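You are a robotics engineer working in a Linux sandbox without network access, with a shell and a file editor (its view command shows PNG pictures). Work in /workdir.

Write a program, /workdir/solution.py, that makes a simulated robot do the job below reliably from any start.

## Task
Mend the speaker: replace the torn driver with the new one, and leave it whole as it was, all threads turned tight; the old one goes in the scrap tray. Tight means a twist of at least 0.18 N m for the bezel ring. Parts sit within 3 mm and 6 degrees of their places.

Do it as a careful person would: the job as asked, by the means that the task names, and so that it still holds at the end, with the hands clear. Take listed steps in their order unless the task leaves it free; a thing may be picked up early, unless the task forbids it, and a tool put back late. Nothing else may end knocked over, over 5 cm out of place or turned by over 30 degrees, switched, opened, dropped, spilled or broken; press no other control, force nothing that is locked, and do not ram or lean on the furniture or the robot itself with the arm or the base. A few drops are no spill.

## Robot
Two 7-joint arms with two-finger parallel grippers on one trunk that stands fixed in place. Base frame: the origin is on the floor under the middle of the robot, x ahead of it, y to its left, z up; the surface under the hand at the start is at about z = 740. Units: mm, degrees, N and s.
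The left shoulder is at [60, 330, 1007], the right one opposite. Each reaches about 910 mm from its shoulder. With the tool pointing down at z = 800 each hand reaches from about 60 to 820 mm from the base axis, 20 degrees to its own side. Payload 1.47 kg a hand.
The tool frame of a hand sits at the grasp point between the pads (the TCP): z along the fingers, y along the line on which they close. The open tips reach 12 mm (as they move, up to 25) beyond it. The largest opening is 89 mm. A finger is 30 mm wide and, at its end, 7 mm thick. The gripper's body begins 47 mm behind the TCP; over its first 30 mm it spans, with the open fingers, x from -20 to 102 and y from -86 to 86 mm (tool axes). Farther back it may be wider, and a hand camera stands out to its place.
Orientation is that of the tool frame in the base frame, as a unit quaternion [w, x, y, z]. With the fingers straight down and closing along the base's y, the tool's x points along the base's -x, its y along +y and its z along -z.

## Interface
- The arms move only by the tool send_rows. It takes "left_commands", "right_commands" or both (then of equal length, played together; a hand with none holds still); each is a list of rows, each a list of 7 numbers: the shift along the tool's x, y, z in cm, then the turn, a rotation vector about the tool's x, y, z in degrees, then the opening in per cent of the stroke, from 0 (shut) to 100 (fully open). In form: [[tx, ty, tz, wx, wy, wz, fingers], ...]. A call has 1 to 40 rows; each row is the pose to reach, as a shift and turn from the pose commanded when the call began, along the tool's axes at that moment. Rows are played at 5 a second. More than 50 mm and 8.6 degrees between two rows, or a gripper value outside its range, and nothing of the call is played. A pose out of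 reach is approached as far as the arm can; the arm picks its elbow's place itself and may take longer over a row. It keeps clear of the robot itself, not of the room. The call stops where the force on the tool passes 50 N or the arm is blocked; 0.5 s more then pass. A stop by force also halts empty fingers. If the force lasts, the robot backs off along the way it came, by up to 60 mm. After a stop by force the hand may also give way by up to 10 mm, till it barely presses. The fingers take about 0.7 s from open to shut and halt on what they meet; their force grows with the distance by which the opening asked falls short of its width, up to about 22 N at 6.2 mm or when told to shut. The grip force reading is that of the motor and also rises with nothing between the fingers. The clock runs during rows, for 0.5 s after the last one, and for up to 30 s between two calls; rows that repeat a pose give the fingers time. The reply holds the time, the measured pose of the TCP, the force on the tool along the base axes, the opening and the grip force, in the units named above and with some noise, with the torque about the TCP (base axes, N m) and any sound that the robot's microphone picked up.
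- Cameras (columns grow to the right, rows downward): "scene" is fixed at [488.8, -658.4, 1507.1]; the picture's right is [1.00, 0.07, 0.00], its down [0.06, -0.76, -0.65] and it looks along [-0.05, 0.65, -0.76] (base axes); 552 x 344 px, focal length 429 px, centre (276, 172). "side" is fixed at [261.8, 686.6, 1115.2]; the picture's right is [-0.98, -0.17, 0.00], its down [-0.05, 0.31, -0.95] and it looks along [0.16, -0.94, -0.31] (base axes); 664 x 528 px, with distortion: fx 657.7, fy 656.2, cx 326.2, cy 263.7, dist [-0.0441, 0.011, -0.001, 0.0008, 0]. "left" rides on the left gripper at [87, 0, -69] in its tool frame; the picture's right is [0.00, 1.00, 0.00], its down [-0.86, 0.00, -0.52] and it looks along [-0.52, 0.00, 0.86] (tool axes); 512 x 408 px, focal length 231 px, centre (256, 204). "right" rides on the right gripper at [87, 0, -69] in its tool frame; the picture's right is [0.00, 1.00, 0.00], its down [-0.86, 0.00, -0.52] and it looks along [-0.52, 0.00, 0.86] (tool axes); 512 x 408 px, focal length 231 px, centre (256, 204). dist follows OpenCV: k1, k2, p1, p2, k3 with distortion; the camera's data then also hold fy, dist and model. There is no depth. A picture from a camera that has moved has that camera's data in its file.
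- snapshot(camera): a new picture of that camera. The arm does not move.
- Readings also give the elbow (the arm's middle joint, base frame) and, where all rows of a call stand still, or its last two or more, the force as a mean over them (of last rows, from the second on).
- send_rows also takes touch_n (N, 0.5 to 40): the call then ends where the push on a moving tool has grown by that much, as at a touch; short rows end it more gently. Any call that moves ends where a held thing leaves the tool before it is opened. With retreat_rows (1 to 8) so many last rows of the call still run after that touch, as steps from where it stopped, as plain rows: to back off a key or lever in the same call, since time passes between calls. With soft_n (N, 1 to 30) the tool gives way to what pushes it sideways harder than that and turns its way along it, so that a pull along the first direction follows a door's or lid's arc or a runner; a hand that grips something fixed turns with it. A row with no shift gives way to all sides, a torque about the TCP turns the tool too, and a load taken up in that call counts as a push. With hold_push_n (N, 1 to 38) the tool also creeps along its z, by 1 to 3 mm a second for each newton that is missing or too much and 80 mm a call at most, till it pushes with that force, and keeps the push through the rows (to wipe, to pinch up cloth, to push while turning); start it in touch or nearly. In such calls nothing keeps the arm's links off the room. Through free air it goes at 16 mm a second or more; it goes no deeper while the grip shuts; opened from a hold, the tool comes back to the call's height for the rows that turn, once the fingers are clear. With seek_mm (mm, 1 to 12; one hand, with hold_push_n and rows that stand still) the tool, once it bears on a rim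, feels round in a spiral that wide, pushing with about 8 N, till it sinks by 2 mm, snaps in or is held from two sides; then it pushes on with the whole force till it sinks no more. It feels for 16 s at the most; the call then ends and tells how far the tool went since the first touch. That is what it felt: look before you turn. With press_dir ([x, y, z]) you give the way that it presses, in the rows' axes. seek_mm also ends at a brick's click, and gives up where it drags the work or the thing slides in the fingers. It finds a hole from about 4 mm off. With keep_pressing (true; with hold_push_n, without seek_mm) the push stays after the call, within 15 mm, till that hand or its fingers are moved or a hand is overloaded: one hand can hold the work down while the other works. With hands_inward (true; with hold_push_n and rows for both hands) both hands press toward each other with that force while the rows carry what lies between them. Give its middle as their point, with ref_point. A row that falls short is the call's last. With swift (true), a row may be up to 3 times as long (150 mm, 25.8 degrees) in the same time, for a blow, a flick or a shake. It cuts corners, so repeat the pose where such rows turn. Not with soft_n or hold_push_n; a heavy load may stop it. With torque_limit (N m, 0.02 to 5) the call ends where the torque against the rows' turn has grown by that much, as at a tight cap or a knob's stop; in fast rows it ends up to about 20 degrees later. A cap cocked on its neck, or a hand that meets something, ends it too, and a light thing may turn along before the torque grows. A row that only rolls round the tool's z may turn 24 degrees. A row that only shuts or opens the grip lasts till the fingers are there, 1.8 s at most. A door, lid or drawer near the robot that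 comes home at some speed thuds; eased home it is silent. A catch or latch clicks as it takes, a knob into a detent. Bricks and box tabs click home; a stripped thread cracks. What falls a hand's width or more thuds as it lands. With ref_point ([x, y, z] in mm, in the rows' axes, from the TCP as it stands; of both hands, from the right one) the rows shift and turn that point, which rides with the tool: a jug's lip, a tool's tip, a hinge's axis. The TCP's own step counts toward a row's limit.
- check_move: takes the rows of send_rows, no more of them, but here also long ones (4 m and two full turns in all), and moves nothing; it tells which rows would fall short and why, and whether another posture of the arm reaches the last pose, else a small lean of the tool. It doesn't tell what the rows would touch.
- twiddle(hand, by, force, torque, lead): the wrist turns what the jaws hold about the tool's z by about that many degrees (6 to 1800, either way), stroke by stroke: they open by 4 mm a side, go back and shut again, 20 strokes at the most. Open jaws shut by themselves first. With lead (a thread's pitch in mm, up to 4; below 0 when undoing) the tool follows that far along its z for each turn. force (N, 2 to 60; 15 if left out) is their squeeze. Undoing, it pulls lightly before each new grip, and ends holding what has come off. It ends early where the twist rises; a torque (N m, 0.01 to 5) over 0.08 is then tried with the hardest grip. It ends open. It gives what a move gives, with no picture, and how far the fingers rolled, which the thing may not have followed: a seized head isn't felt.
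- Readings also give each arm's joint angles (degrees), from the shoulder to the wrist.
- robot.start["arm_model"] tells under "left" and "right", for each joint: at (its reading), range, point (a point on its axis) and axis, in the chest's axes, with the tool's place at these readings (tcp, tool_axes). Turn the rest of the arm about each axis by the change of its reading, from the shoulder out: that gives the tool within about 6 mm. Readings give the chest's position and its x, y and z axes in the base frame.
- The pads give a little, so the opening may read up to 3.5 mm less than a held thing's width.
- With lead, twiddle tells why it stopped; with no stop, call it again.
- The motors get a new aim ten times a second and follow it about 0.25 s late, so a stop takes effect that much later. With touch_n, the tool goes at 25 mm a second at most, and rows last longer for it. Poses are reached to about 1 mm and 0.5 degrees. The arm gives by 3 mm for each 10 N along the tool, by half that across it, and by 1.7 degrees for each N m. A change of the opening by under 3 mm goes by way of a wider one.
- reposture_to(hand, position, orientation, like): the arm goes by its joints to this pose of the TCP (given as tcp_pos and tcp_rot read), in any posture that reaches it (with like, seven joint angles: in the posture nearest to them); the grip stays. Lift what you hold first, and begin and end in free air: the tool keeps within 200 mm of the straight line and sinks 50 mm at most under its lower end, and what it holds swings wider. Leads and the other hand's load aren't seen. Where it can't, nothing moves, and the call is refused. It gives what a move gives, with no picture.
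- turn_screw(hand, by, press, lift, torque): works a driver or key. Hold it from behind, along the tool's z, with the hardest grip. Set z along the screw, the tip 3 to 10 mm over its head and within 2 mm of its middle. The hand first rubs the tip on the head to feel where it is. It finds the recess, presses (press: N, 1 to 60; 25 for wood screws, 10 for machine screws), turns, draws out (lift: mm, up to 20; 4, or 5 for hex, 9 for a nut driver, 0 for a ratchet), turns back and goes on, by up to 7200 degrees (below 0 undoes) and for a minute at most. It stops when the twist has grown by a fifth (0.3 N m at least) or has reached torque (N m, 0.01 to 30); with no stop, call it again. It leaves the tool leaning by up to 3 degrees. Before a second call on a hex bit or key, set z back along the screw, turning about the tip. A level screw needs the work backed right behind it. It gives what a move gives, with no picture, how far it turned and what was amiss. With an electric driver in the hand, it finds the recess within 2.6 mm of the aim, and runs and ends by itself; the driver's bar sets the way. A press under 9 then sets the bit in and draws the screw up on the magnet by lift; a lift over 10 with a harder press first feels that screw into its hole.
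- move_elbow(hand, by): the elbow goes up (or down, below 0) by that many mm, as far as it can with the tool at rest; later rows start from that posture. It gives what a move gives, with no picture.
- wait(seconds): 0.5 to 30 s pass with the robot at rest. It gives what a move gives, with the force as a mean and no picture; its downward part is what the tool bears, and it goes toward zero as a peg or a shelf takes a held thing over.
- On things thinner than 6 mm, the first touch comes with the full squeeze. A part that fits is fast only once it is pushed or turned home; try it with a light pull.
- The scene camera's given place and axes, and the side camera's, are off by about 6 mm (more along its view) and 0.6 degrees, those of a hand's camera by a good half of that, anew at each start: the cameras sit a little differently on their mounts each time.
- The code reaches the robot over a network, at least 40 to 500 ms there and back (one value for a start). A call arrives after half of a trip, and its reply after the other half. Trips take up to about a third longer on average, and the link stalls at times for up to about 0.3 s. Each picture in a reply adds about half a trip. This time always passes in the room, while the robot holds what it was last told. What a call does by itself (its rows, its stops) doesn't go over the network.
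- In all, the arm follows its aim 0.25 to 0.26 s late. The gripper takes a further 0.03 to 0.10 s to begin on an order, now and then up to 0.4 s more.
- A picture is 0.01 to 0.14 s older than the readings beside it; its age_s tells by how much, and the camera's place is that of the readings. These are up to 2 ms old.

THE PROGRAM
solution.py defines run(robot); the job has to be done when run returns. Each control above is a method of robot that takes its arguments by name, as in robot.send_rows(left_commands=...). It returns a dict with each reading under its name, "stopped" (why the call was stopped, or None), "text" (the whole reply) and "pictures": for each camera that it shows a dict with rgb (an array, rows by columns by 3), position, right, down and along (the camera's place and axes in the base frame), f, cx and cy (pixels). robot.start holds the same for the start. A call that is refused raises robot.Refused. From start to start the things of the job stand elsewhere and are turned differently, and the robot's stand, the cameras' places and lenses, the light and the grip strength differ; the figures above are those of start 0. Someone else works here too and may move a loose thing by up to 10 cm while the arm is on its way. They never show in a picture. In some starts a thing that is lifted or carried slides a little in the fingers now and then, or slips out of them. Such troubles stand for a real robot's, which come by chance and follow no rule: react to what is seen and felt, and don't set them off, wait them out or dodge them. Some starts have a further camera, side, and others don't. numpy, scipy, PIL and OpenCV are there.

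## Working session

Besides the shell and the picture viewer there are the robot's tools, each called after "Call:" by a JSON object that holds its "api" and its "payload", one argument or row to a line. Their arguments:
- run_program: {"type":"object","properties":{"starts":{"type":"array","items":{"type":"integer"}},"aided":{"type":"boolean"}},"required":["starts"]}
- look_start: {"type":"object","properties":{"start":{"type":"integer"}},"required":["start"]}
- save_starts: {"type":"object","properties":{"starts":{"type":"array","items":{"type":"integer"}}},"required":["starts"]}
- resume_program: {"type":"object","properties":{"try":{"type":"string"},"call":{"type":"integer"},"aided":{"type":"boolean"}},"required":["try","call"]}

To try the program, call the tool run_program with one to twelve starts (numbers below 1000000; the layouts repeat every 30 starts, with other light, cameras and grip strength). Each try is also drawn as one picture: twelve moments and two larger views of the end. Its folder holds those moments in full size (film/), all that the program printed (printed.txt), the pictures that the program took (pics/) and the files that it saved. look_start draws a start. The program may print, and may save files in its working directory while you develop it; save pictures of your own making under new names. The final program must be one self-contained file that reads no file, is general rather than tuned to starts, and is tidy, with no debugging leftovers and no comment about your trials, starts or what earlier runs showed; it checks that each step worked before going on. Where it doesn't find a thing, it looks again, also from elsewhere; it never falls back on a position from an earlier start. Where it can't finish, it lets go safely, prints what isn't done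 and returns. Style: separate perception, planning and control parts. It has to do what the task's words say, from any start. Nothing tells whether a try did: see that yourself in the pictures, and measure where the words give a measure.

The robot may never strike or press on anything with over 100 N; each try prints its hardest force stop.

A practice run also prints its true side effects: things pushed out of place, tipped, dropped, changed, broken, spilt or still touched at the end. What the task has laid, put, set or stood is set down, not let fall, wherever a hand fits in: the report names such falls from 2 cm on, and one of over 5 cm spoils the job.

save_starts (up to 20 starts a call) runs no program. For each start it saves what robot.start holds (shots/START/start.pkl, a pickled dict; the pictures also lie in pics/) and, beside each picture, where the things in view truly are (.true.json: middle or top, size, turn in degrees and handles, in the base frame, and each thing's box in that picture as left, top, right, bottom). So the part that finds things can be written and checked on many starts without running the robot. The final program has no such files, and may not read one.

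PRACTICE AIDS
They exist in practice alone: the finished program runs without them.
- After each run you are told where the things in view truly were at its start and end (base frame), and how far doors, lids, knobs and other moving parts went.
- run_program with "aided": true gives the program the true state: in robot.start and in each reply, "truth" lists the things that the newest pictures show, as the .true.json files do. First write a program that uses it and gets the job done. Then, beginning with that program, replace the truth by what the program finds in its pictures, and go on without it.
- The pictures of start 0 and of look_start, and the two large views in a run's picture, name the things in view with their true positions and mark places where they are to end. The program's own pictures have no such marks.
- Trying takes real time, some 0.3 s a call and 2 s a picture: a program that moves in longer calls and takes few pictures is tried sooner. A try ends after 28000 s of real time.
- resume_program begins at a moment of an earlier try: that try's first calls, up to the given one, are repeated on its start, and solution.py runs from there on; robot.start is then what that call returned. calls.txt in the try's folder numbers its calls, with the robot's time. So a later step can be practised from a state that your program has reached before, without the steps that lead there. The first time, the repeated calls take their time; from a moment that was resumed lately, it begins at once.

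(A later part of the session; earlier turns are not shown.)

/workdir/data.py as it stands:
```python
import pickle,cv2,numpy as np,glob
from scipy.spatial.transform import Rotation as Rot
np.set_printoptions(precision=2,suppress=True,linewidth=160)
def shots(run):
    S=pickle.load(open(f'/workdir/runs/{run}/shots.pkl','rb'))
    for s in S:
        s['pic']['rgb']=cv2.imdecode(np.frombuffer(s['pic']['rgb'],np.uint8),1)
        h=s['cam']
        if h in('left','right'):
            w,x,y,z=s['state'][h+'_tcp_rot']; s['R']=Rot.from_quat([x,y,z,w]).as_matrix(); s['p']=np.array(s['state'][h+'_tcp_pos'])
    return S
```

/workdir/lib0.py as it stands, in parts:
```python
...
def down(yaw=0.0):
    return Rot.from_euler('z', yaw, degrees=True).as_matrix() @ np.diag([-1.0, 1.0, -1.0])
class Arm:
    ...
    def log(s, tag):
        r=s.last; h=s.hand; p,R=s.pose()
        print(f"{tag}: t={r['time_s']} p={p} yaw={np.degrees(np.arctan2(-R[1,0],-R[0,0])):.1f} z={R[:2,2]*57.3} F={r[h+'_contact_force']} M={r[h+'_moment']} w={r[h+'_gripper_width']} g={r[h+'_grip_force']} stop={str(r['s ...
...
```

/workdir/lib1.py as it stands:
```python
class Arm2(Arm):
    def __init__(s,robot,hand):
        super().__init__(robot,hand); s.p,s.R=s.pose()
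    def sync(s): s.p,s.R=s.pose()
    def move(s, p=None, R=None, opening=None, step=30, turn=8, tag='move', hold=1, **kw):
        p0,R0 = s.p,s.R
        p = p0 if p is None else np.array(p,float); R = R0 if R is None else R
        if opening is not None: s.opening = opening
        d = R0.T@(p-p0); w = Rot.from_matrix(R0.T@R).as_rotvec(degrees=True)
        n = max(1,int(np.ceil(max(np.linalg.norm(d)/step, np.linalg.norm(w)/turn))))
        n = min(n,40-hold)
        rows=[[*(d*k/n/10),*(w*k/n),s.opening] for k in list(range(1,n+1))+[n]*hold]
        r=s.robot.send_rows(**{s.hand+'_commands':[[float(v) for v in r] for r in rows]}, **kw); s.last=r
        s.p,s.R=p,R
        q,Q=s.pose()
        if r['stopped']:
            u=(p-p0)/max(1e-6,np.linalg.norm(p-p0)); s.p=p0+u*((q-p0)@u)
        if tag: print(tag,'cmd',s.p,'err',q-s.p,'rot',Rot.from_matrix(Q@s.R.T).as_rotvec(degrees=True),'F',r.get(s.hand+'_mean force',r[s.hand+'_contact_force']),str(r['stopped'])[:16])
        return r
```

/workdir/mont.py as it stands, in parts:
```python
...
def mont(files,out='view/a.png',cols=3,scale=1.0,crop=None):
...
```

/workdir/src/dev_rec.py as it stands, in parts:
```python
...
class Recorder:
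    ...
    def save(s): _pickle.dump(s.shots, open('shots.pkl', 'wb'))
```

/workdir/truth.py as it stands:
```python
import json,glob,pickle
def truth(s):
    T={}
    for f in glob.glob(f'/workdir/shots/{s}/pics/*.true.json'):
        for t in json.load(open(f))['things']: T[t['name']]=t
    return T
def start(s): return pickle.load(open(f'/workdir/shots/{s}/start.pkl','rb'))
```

View /workdir/view/a.png

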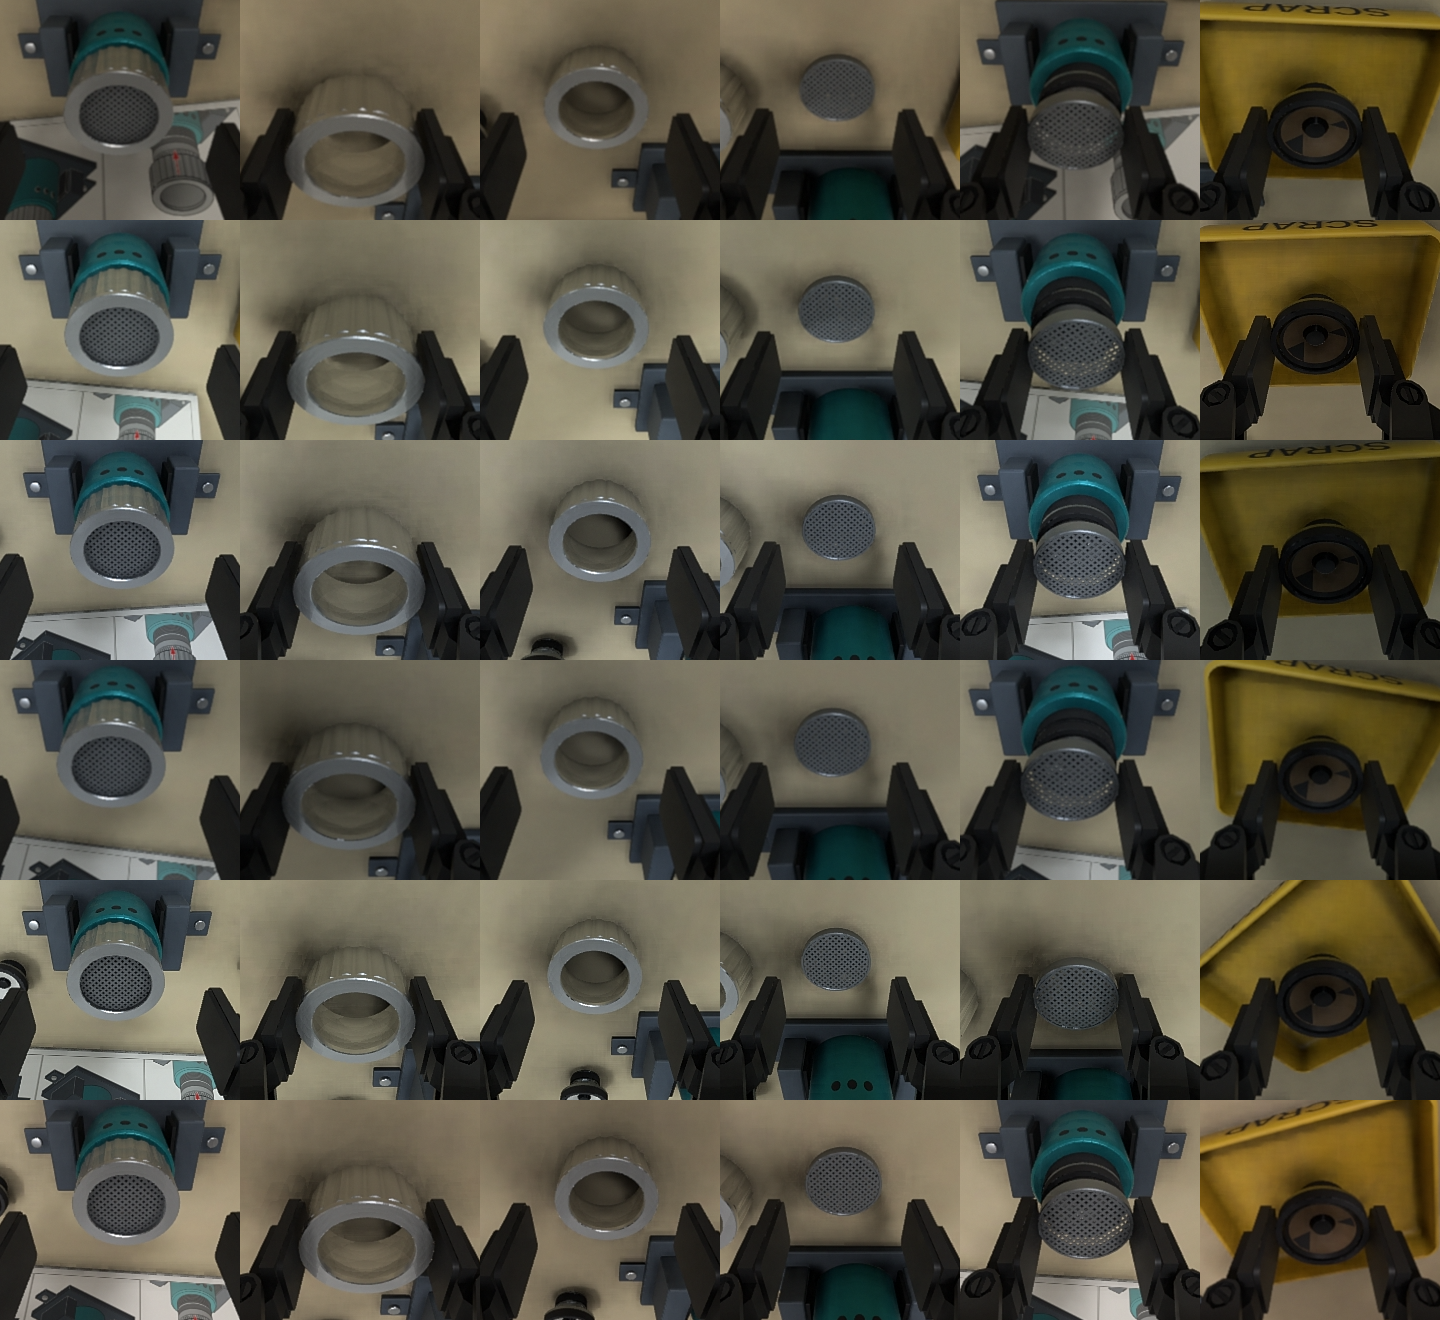

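```bash
cd /workdir; python3 -c "
from truth import *; from data import *
for s in range(0,30):
    d=start(s); m=d['arm_model']
    o=[]
    for h in('left','right'):
        w,x,y,z=d[h+'_tcp_rot']; R=Rot.from_quat([x,y,z,w]).as_matrix(); P=d['pictures'][h]
        o.append(R.T@(P['position']-d[h+'_tcp_pos']))
    if s<14: print(s,np.round(d['left_joint angles']).astype(int),np.round(d['right_joint angles']).astype(int),m['left']['axis'][0][2],m['left']['axis'][6][2],m['right']['axis'][0][2],m['right']['axis'][6][2],o[0],o[1])
print(set(str(start(s)['arm_model'][h]['point'][0])+str(start(s)['arm_model'][h]['axis'][0])+h for s in range(30) for h in('left','right')))
for r in [1,2,4,5,6,8]:
    S=shots(f'007_start{r}')
    for h in('left','right'):
        o=np.array([s['R'].T@(s['pic']['position']-s['p']) for s in S if s['cam']==h and (s['tag'][:3] in('cal','pre','gri','set'))]); 
        print(r,h,np.median(o,0),o.std(0),[np.round(s['state'][h+'_joint angles']).astype(int) for s in S if s['cam']==h and s['tag']=='cal'][1])
"
```

```text
0 [  66  -15  -36  118   -9   74 -147] [  83  -44  -44  118  -29   96 -135] -1.0 1.0 1.0 -1.0 [ 86.5  -0.1 -69.5] [ 86.8    0.27 -70.3 ]
1 [  46  -15   -8  111   -2   83 -141] [  63  -39  -36  127  -22   87 -145] -1.0 1.0 1.0 -1.0 [ 87.   -0.3 -69.6] [ 86.2   0.  -70.4]
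2 [  38  -20  -15  117   -5   82 -155] [  60  -27  -22  117  -10   88 -140] -1.0 1.0 1.0 -1.0 [ 86.8  -0.1 -69.6] [ 86.36   0.6  -70.27]
3 [-89 -26  72 115  26  75 153] [  36  -10    4  109    1   81 -140] -1.0 1.0 1.0 -1.0 [ 86.6   0.4 -69.7] [ 87.   -0.2 -70.3]
4 [  30  -24  -19  126   -8   77 -166] [  83  -23  -50  120  -18   75 -140] -1.0 1.0 1.0 -1.0 [ 86.8   0.  -69.4] [ 86.5  -0.1 -70.6]
5 [  86  -35  -48  114  -25   91 -136] [  60  -11  -30  114   -6   76 -148] -1.0 1.0 1.0 -1.0 [ 86.56   0.   -69.57] [ 86.8   0.  -70.3]
6 [  44  -22  -10  115   -4   87 -144] [  90  -39  -58  122  -32   82 -137] -1.0 1.0 1.0 -1.0 [ 87.1  -0.4 -69.6] [ 83.6   0.3 -65.7]
7 [-36 -20  22 126   8  72 162] [  37   -9    3  106    0   83 -140] -1.0 1.0 1.0 -1.0 [ 87.   -0.3 -69.3] [ 86.8   0.4 -70.2]
8 [  48  -23  -13  115   -5   88 -143] [  84  -39  -64  120  -35   81 -147] -1.0 1.0 1.0 -1.0 [ 86.6  -0.3 -69.5] [ 86.5   0.  -70.2]
9 [  51  -18  -13  110   -4   87 -141] [  64  -31  -36  121  -18   86 -146] -1.0 1.0 1.0 -1.0 [ 86.4   0.  -69.6] [ 86.7  -0.4 -70. ]
10 [  39  -19  -16  124   -5   74 -155] [  94  -35  -54  106  -28   96 -138] -1.0 1.0 1.0 -1.0 [ 86.9   0.  -69. ] [ 86.7   0.1 -70.3]
11 [  49  -13  -21  113   -5   79 -150] [  87  -41  -62  121  -36   82 -142] -1.0 1.0 1.0 -1.0 [ 86.9  -0.1 -69.6] [ 86.5   0.4 -70.5]
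12 [  74  -27  -52  123  -22   75 -149] [  28   -2    4  108    0   74 -148] -1.0 1.0 1.0 -1.0 [ 86.9   -0.13 -69.6 ] [ 86.2  -0.3 -70.4]
13 [  60  -32  -32  116  -16   92 -149] [  37  -11    2  111    0   80 -141] -1.0 1.0 1.0 -1.0 [ 86.8   0.  -69.3] [ 86.8   0.1 -70.1]
{'[60.0, 330.0, 0.0][0.0, 0.0, -1.0]left', '[60.0, -330.0, 0.0][0.0, 0.0, 1.0]right'}
1 left [ 86.87  -0.03 -69.65] [0.22 0.24 0.16] [  50   23   -6  104    3   53 -138]
1 right [ 86.57   0.19 -70.3 ] [0.24 0.24 0.17] [  82   15  -49  122   15   49 -157]
2 left [ 86.71  -0.13 -69.56] [0.11 0.24 0.19] [  44   17   -4  113    2   50 -141]
2 right [ 86.74   0.25 -70.37] [0.18 0.27 0.19] [  75   19  -39  116   15   50 -152]
4 left [ 86.8   -0.02 -69.55] [0.17 0.16 0.18] [  39   12   -4  120    1   48 -145]
4 right [ 86.44   0.14 -70.33] [0.21 0.24 0.16] [  89   31  -53  107   30   57 -157]
5 left [ 86.68  -0.04 -69.36] [0.22 0.19 0.16] [ 106   14  -68  128   17   48 -153]
5 right [ 86.86   0.24 -70.07] [0.14 0.18 0.21] [  74   16  -29  116   10   50 -141]
6 left [ 86.77  -0.16 -69.64] [0.25 0.2  0.24] [  50   17   -2  113    1   50 -132]
6 right [ 83.56   0.3  -66.07] [0.28 0.19 0.17] [ 139  -17 -100  131  -23   49 -125]
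8 left [ 86.81  -0.1  -69.52] [0.15 0.2  0.13] [  50   30  -12   93    7   57 -144]
8 right [ 86.36   0.17 -70.27] [0.2  0.16 0.18] [ 152  -37 -112  110  -40   61 -122]
```

```bash
cd /workdir; cat > exp.py <<'E'
def run(robot):
    rec=Recorder(robot)
    try: job(rec)
    finally: rec.save()
def job(robot):
    a=Arm2(robot,'right'); a.log=lambda t:None
    tilt=lambda yaw,t: down(yaw)@Rot.from_euler('y',t,degrees=True).as_matrix()
    c=np.array([470,-152.])
    for z,yaw,t in [(900,0,0),(815,0,0),(830,0,25),(815,-60,0),(815,-120,0),(830,-170,0)]:
        a.sync(); a.move([*c,z],tilt(yaw,t),opening=100,tag='',hold=2); robot.tag='lying'; robot.snapshot(camera='right')
    a.sync(); a.move([*c,900],tilt(-90,0),tag='');a.sync(); a.move([*c,900],tilt(0,0),tag='')
    print(robot.seen['driver'])
    r=robot.check_move(right_commands=[[0,60,0,0,0,0,100]]); print({k:v for k,v in r.items() if k!='truth'})
    r=robot.check_move(right_commands=[[0,0,0,0,0,-90,100],[0,0,0,0,0,90,100]]); print({k:v for k,v in r.items() if k!='truth'})
    r=robot.check_move(right_commands=[[0,1,0,0,0,0,100]]); print({k:v for k,v in r.items() if k!='truth'})
E
cat lib0.py lib1.py src/dev_rec.py exp.py > solution.py
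```

```text
(no output)
```

Call:
{"api": "resume_program", "payload": {
  "try": "007_start6",
  "call": 100,
  "aided": true
}}

```text
start 6: the program ran to its end; ended at 256 s after 17 calls; force stops 0; side effects: none; picture: runs/008_start6/film.png
truly, at the start (base frame, mm): driver middle [467.0, -173.0, 754.0], turned -88.0 degrees; round grille middle [410.0, -60.0, 828.0], turned -90.0 degrees; bezel ring middle [410.0, -60.0, 820.0], turned -90.0 degrees; torn driver middle [410.0, -60.0, 810.0], turned -90.0 degrees; can scrap top [439.0, 151.0, 744.0], turned -51.0 degrees; leaflet middle [691.0, -97.0, 873.0], turned -94.0 degrees; scrap tray middle [439.0, 151.0, 752.0], turned -51.0 degrees
truly, at the end (base frame, mm): driver middle [469.0, -154.0, 760.0], turned -78.0 degrees; round grille middle [305.0, -71.0, 744.0], turned -90.0 degrees; bezel ring middle [311.0, -160.0, 755.0], turned -90.0 degrees; torn driver middle [436.0, 151.0, 758.0], turned -96.0 degrees; can scrap top [439.0, 151.0, 744.0], turned -51.0 degrees; leaflet middle [691.0, -97.0, 873.0], turned -94.0 degrees; scrap tray middle [439.0, 151.0, 752.0], turned -51.0 degrees
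{'name': 'driver', 'centre': [469.0, -154.0, 760.0], 'size': [48.0, 48.0, 28.0], 'yaw': -78.0, 'tilt': 67, 'foot_top_z': [730.0, 791.0]}
{'stopped': None, 'text': 'right hand would fall short: row 1 (row 1: joint 1 at its end (1 is at the shoulder); short by 343.0 mm and 0.0 degrees; no clear posture reaches the last pose from here)', 'right hand would fall short': 'row 1 (row 1: joint 1 at its end (1 is at the shoulder); short by 343.0 mm and 0.0 degrees; no clear posture reaches the last pose from here)', 'pictures': {}}
{'stopped': None, 'text': 'right hand would fall short: row 1, 2 (row 1: joint 7 at its end (1 is at the shoulder); short by 0.0 mm and 18.0 degrees; another posture of the arm reaches the last pose)', 'right hand would fall short': 'row 1, 2 (row 1: joint 7 at its end (1 is at the shoulder); short by 0.0 mm and 18.0 degrees; another posture of the arm reaches the last pose)', 'pictures': {}}
{'stopped': None, 'text': 'every row is in reach', 'every row is in reach': '', 'pictures': {}}
```

```bash
cd /workdir; python3 -c "
from data import *; from mont import *
S=shots('008_start6'); ims=[s['pic']['rgb'][110:330,136:376] for s in S]
for s in S: print(s['p'],round(np.degrees(np.arctan2(-s['R'][1,0],-s['R'][0,0]))),np.round(s['state']['right_joint angles']))
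s=shots('007_start1')[-1]; ims.append(s['pic']['rgb'][0:220,100:340]); ims.append(shots('007_start5')[-1]['pic']['rgb'][60:280,136:376])
mont(ims,cols=4,scale=1.7)
"
```

```text
[ 470.7 -152.9  901. ] 0 [ 121.  -51.  -83.  124.  -54.   74. -118.]
[ 472.2 -151.4  814.1] 0 [ 127.  -54.  -96.  127.  -62.   64. -114.]
[ 467.9 -151.4  830.2] 0 [ 140.  -61. -102.  105.  -42.   87. -126.]
[ 470. -153.  815.] -60 [ 129.  -40. -102.  129.  -51.   53.  -61.]
[ 470.6 -152.8  815.5] -120 [ 134.  -29. -109.  130.  -39.   46.   -8.]
[ 469.3 -151.6  829.6] -170 [ 138.  -20. -114.  131.  -26.   44.   33.]
```

View /workdir/view/a.png

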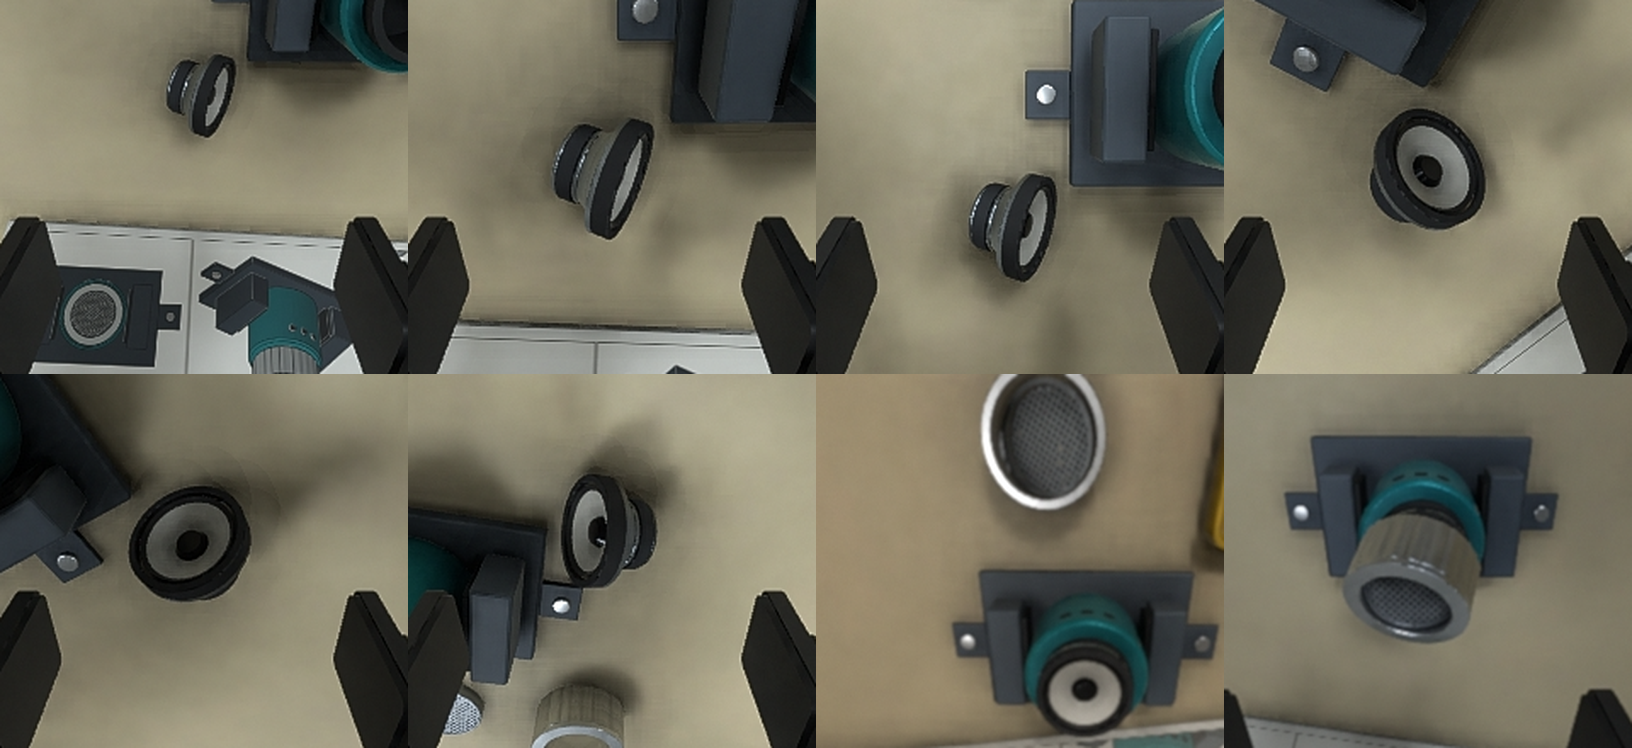

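```bash
cd /workdir; cat > col.py <<'E'
from truth import *; from data import *
def proj(P,X):
    c=(np.asarray(X,float)-P['position'])@np.column_stack([P['right'],P['down'],P['along']]); return P['f']*c[...,:2]/c[...,2:]+[P['cx']-.5,P['cy']-.5]
def feat(rgb):
    l=np.log(cv2.GaussianBlur(rgb.astype(np.float32),(0,0),0.8)+4)
    return np.dstack([l.mean(2),l[...,0]-l[...,2],l[...,1]-(l[...,0]+l[...,2])/2])
def at(F,P,X):
    uv=np.round(proj(P,X)).astype(int).reshape(-1,2); ok=(uv[:,0]>=0)&(uv[:,0]<512)&(uv[:,1]>=0)&(uv[:,1]<408)
    return np.median(F[uv[ok,1],uv[ok,0]],0) if ok.any() else np.full(3,np.nan)
th=np.linspace(0,6.28,24); circ=lambda c,r,z: np.c_[c[0]+r*np.cos(th),c[1]+r*np.sin(th),np.full(24,z)]
rows={}
for s in range(30):
    T=truth(s); d=start(s); c=np.array(T['bezel ring']['centre'])
    for h in('left','right'):
        P=d['pictures'][h]; F=feat(P['rgb'])
        pts=np.array([[c[0]+x,c[1]+y,740] for x in range(-150,0,10) for y in range(-330,330,10)])
        t=at(F,P,pts); rows.setdefault('table',[]).append(t)
        g=lambda n,X: rows.setdefault(n,[]).append(at(F,P,X)-t)
        g('ringtop',circ(c,25.3,835)); g('grille',circ(c,10,832)); g('tray',circ(T['scrap tray']['centre'],30,744))
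        g('plate',[[c[0]-40,c[1]+y,748] for y in range(-50,50,10)])
        v=P['position'][:2]-c[:2]; v=v/np.linalg.norm(v); g('teal',[[*(c[:2]+32*v),z] for z in range(785,800,3)])
        if h=='right': g('cone',circ(T['driver']['centre'],11,763)); g('flange',circ(T['driver']['centre'],21,768))
for n,r in rows.items():
    r=np.array(r); print(n.ljust(8),*[np.nanpercentile(r[:,k],[3,50,97]) for k in range(3)])
E
python3 col.py
```

```text
table    [4.54 4.85 5.12] [0.16 0.29 0.41] [0.03 0.06 0.08]
ringtop  [-0.36 -0.16  0.21] [-0.32 -0.27 -0.23] [-0.06 -0.05 -0.04]
grille   [-0.72 -0.52 -0.19] [-0.35 -0.32 -0.29] [-0.07 -0.06 -0.05]
tray     [-0.5  -0.24 -0.01] [0.71 0.92 1.06] [0.25 0.33 0.39]
plate    [-1.06 -0.83 -0.65] [-0.5  -0.47 -0.25] [-0.07 -0.06 -0.04]
teal     [-1.89 -1.25 -0.96] [-1.86 -1.57 -1.3 ] [0.44 0.56 0.69]
cone     [-0.46  0.12  0.31] [-0.25 -0.23 -0.2 ] [-0.05 -0.05 -0.04]
flange   [-1.47 -0.65 -0.16] [-0.21 -0.12 -0.02] [-0.04 -0.03 -0.02]
```

```bash
cd /workdir; cat > src/00_head.py <<'E'
"""Mend the can speaker: swap its torn driver for the new one.

The program has four parts:
  models      the shapes of the parts, of the holder and of the gripper;
  perception  finds things in the pictures of the hand cameras;
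  planning    chooses hands, grips, free places and paths;
  control     moves the arms, and runs the job with a check after each step.

Units are mm, degrees, N and N m; positions are in the robot's base frame.
"""
import itertools
from dataclasses import dataclass, field

import cv2
import numpy as np
from scipy import ndimage
from scipy.optimize import least_squares
from scipy.spatial.transform import Rotation

UP = np.array([0.0, 0.0, 1.0])


class Trouble(Exception):
    """The job cannot go on."""


def unit(vector):
    vector = np.asarray(vector, float)
    return vector / max(np.linalg.norm(vector), 1e-9)


def at(xy, z):
    return np.array([xy[0], xy[1], z], float)


def apart(a, b):
    """Horizontal distance between two points."""
    return float(np.hypot(a[0] - b[0], a[1] - b[1]))


def heading_vector(heading):
    return np.array([np.cos(np.radians(heading)), np.sin(np.radians(heading)), 0.0])


def turn(rotvec):
    return Rotation.from_rotvec(rotvec, degrees=True).as_matrix()


def rotvec_of(matrix):
    return Rotation.from_matrix(matrix).as_rotvec(degrees=True)


def angle_between(a, b):
    return float(np.degrees(np.arccos(np.clip(unit(a) @ unit(b), -1.0, 1.0))))


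def tool_axes(yaw=0.0, pitch=0.0):
    """Tool orientation. At (0, 0) the fingers point down, close along y and the
    camera is on the robot's side; a positive pitch raises the camera's side."""
    return turn([0, 0, yaw]) @ np.diag([-1.0, 1.0, -1.0]) @ turn([0, pitch, 0])


def yaw_of(axes):
    return float(np.degrees(np.arctan2(-axes[0, 1], axes[1, 1])))


@dataclass
class Frame:
    """A rigid pose: an origin and three axes as columns."""
    origin: np.ndarray
    axes: np.ndarray

    @classmethod
    def along(cls, origin, axis):
        """A frame whose z is `axis`, for things that are round about it."""
        z = unit(axis)
        x = unit(np.cross([0.0, 1.0, 0.0] if abs(z[1]) < 0.9 else [1.0, 0.0, 0.0], z))
        return cls(np.asarray(origin, float), np.column_stack([x, np.cross(z, x), z]))

    @property
    def axis(self):
        return self.axes[:, 2]

    @property
    def tilt(self):
        return angle_between(self.axis, UP)

    def to_world(self, points):
        return np.asarray(points) @ self.axes.T + self.origin

    def to_local(self, points):
        return (np.asarray(points) - self.origin) @ self.axes

    def __matmul__(self, other):
        return Frame(self.to_world(other.origin), self.axes @ other.axes)

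    def inverse(self):
        return Frame(-self.origin @ self.axes, self.axes.T)

    def shifted(self, shift):
        return Frame(self.origin + shift, self.axes)

    def nudged(self, change):
        """Shift and turn about its own origin by six numbers in the parent's axes."""
        return Frame(self.origin + change[:3], turn(change[3:]) @ self.axes)
E
cat > unwrap.py <<'E'
exec(open('/workdir/src/00_head.py').read())
from data import *; from mont import *
class V0:
    def __init__(s,P,m=np.zeros(6)):
        A=np.column_stack([P['right'],P['down'],P['along']]); s.given=Frame(np.array(P['position']),Rotation.from_matrix(A).as_matrix()); s.P=P; s.set(m)
        s.F=P['rgb'].astype(np.float32)
    def set(s,m): s.fr=s.given@Frame(np.array(m[:3]),turn(m[3:]))
    def project(s,X):
        c=s.fr.to_local(X); return s.P['f']*c[...,:2]/c[...,2:]+[s.P['cx']-.5,s.P['cy']-.5]
    def sample(s,X):
        uv=s.project(X).astype(np.float32); return cv2.remap(s.F,uv[...,0],uv[...,1],cv2.INTER_CUBIC)
def ring_score(views,c,m,radii=(21.0,29.3)):
    th=np.radians(np.arange(0,360,3)); e=np.c_[np.cos(th),np.sin(th),0*th]; t=0
    for v in views:
        v.set(m)
        for r in radii:
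            X=c+np.array([r-0.6,r+0.6])[:,None,None]*e; I=v.sample(X); d=(I[1]-I[0]).reshape(24,5,3).mean(1)
            t+=np.sqrt(np.abs(d.mean(1))+3*np.abs(d[:,0]-d[:,2])).mean()
    return t
def rough(run,h):
    from scipy.optimize import minimize
    S=[s for s in shots(run) if s['cam']==h]; views=[V0(s['pic']) for s in S if s['tag']=='cal']
    c=np.array(S[1]['truth']['bezel ring']['centre'],float); c[2]=835
    best=max((np.array([x,y,z,0,0,0.]) for x in np.arange(-6,6.1,1.) for y in np.arange(-6,6.1,1.) for z in (-6,-3,0,3,6)),key=lambda m:ring_score(views[1:2],c,m))
    r=minimize(lambda m:-ring_score(views,c,m)+0.05*np.sum((m[3:]/0.3)**2),best,method='Nelder-Mead',options=dict(initial_simplex=best+np.vstack([np.zeros(6),np.diag([1,1,2,.2,.2,.2])]),maxfev=800))
    return r.x,S
if __name__=='__main__':
    ims=[]
    for run in ['007_start2','007_start6','007_start5']:
        m,S=rough(run,'right'); print(run,m)
        for tag,k,name,hh in [('cal',1,'bezel ring',15),('held bezel ring',1,'bezel ring',15),('pre2 round grille',0,'round grille',4),('held round grille',0,'round grille',4),('pre2 driver',0,'driver',14),('grip driver',0,'driver',14)]:
            s=[s for s in S if s['tag']==tag][k]; v=V0(s['pic'],m); c=np.array(s['truth'][name]['centre'])+[0,0,hh]
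            g=np.arange(-36,36,0.25); X=c+np.stack(np.broadcast_arrays(g[:,None],g[None,:],0),-1)
            im=np.clip(v.sample(X)*1.5,0,255).astype(np.uint8)
            for r in (16,20,24,28): 
                for a in range(0,360,30): cv2.circle(im,(int(round(144+4*r*np.cos(np.radians(a)))),int(round(144+4*r*np.sin(np.radians(a))))),1,(255,0,0),-1)
            ims.append(im)
    mont(ims,cols=6)
E
time python3 unwrap.py
```

```text
007_start2 [ 2.56 -2.04  6.92 -0.05 -0.46 -0.05]
007_start6 [  1.29   3.52 -10.88   0.14   0.14   0.07]
007_start5 [ 4.51  2.33  7.32 -0.05  0.2   0.31]
real	0m8.635s
user	0m7.033s
sys	0m0.452s
```

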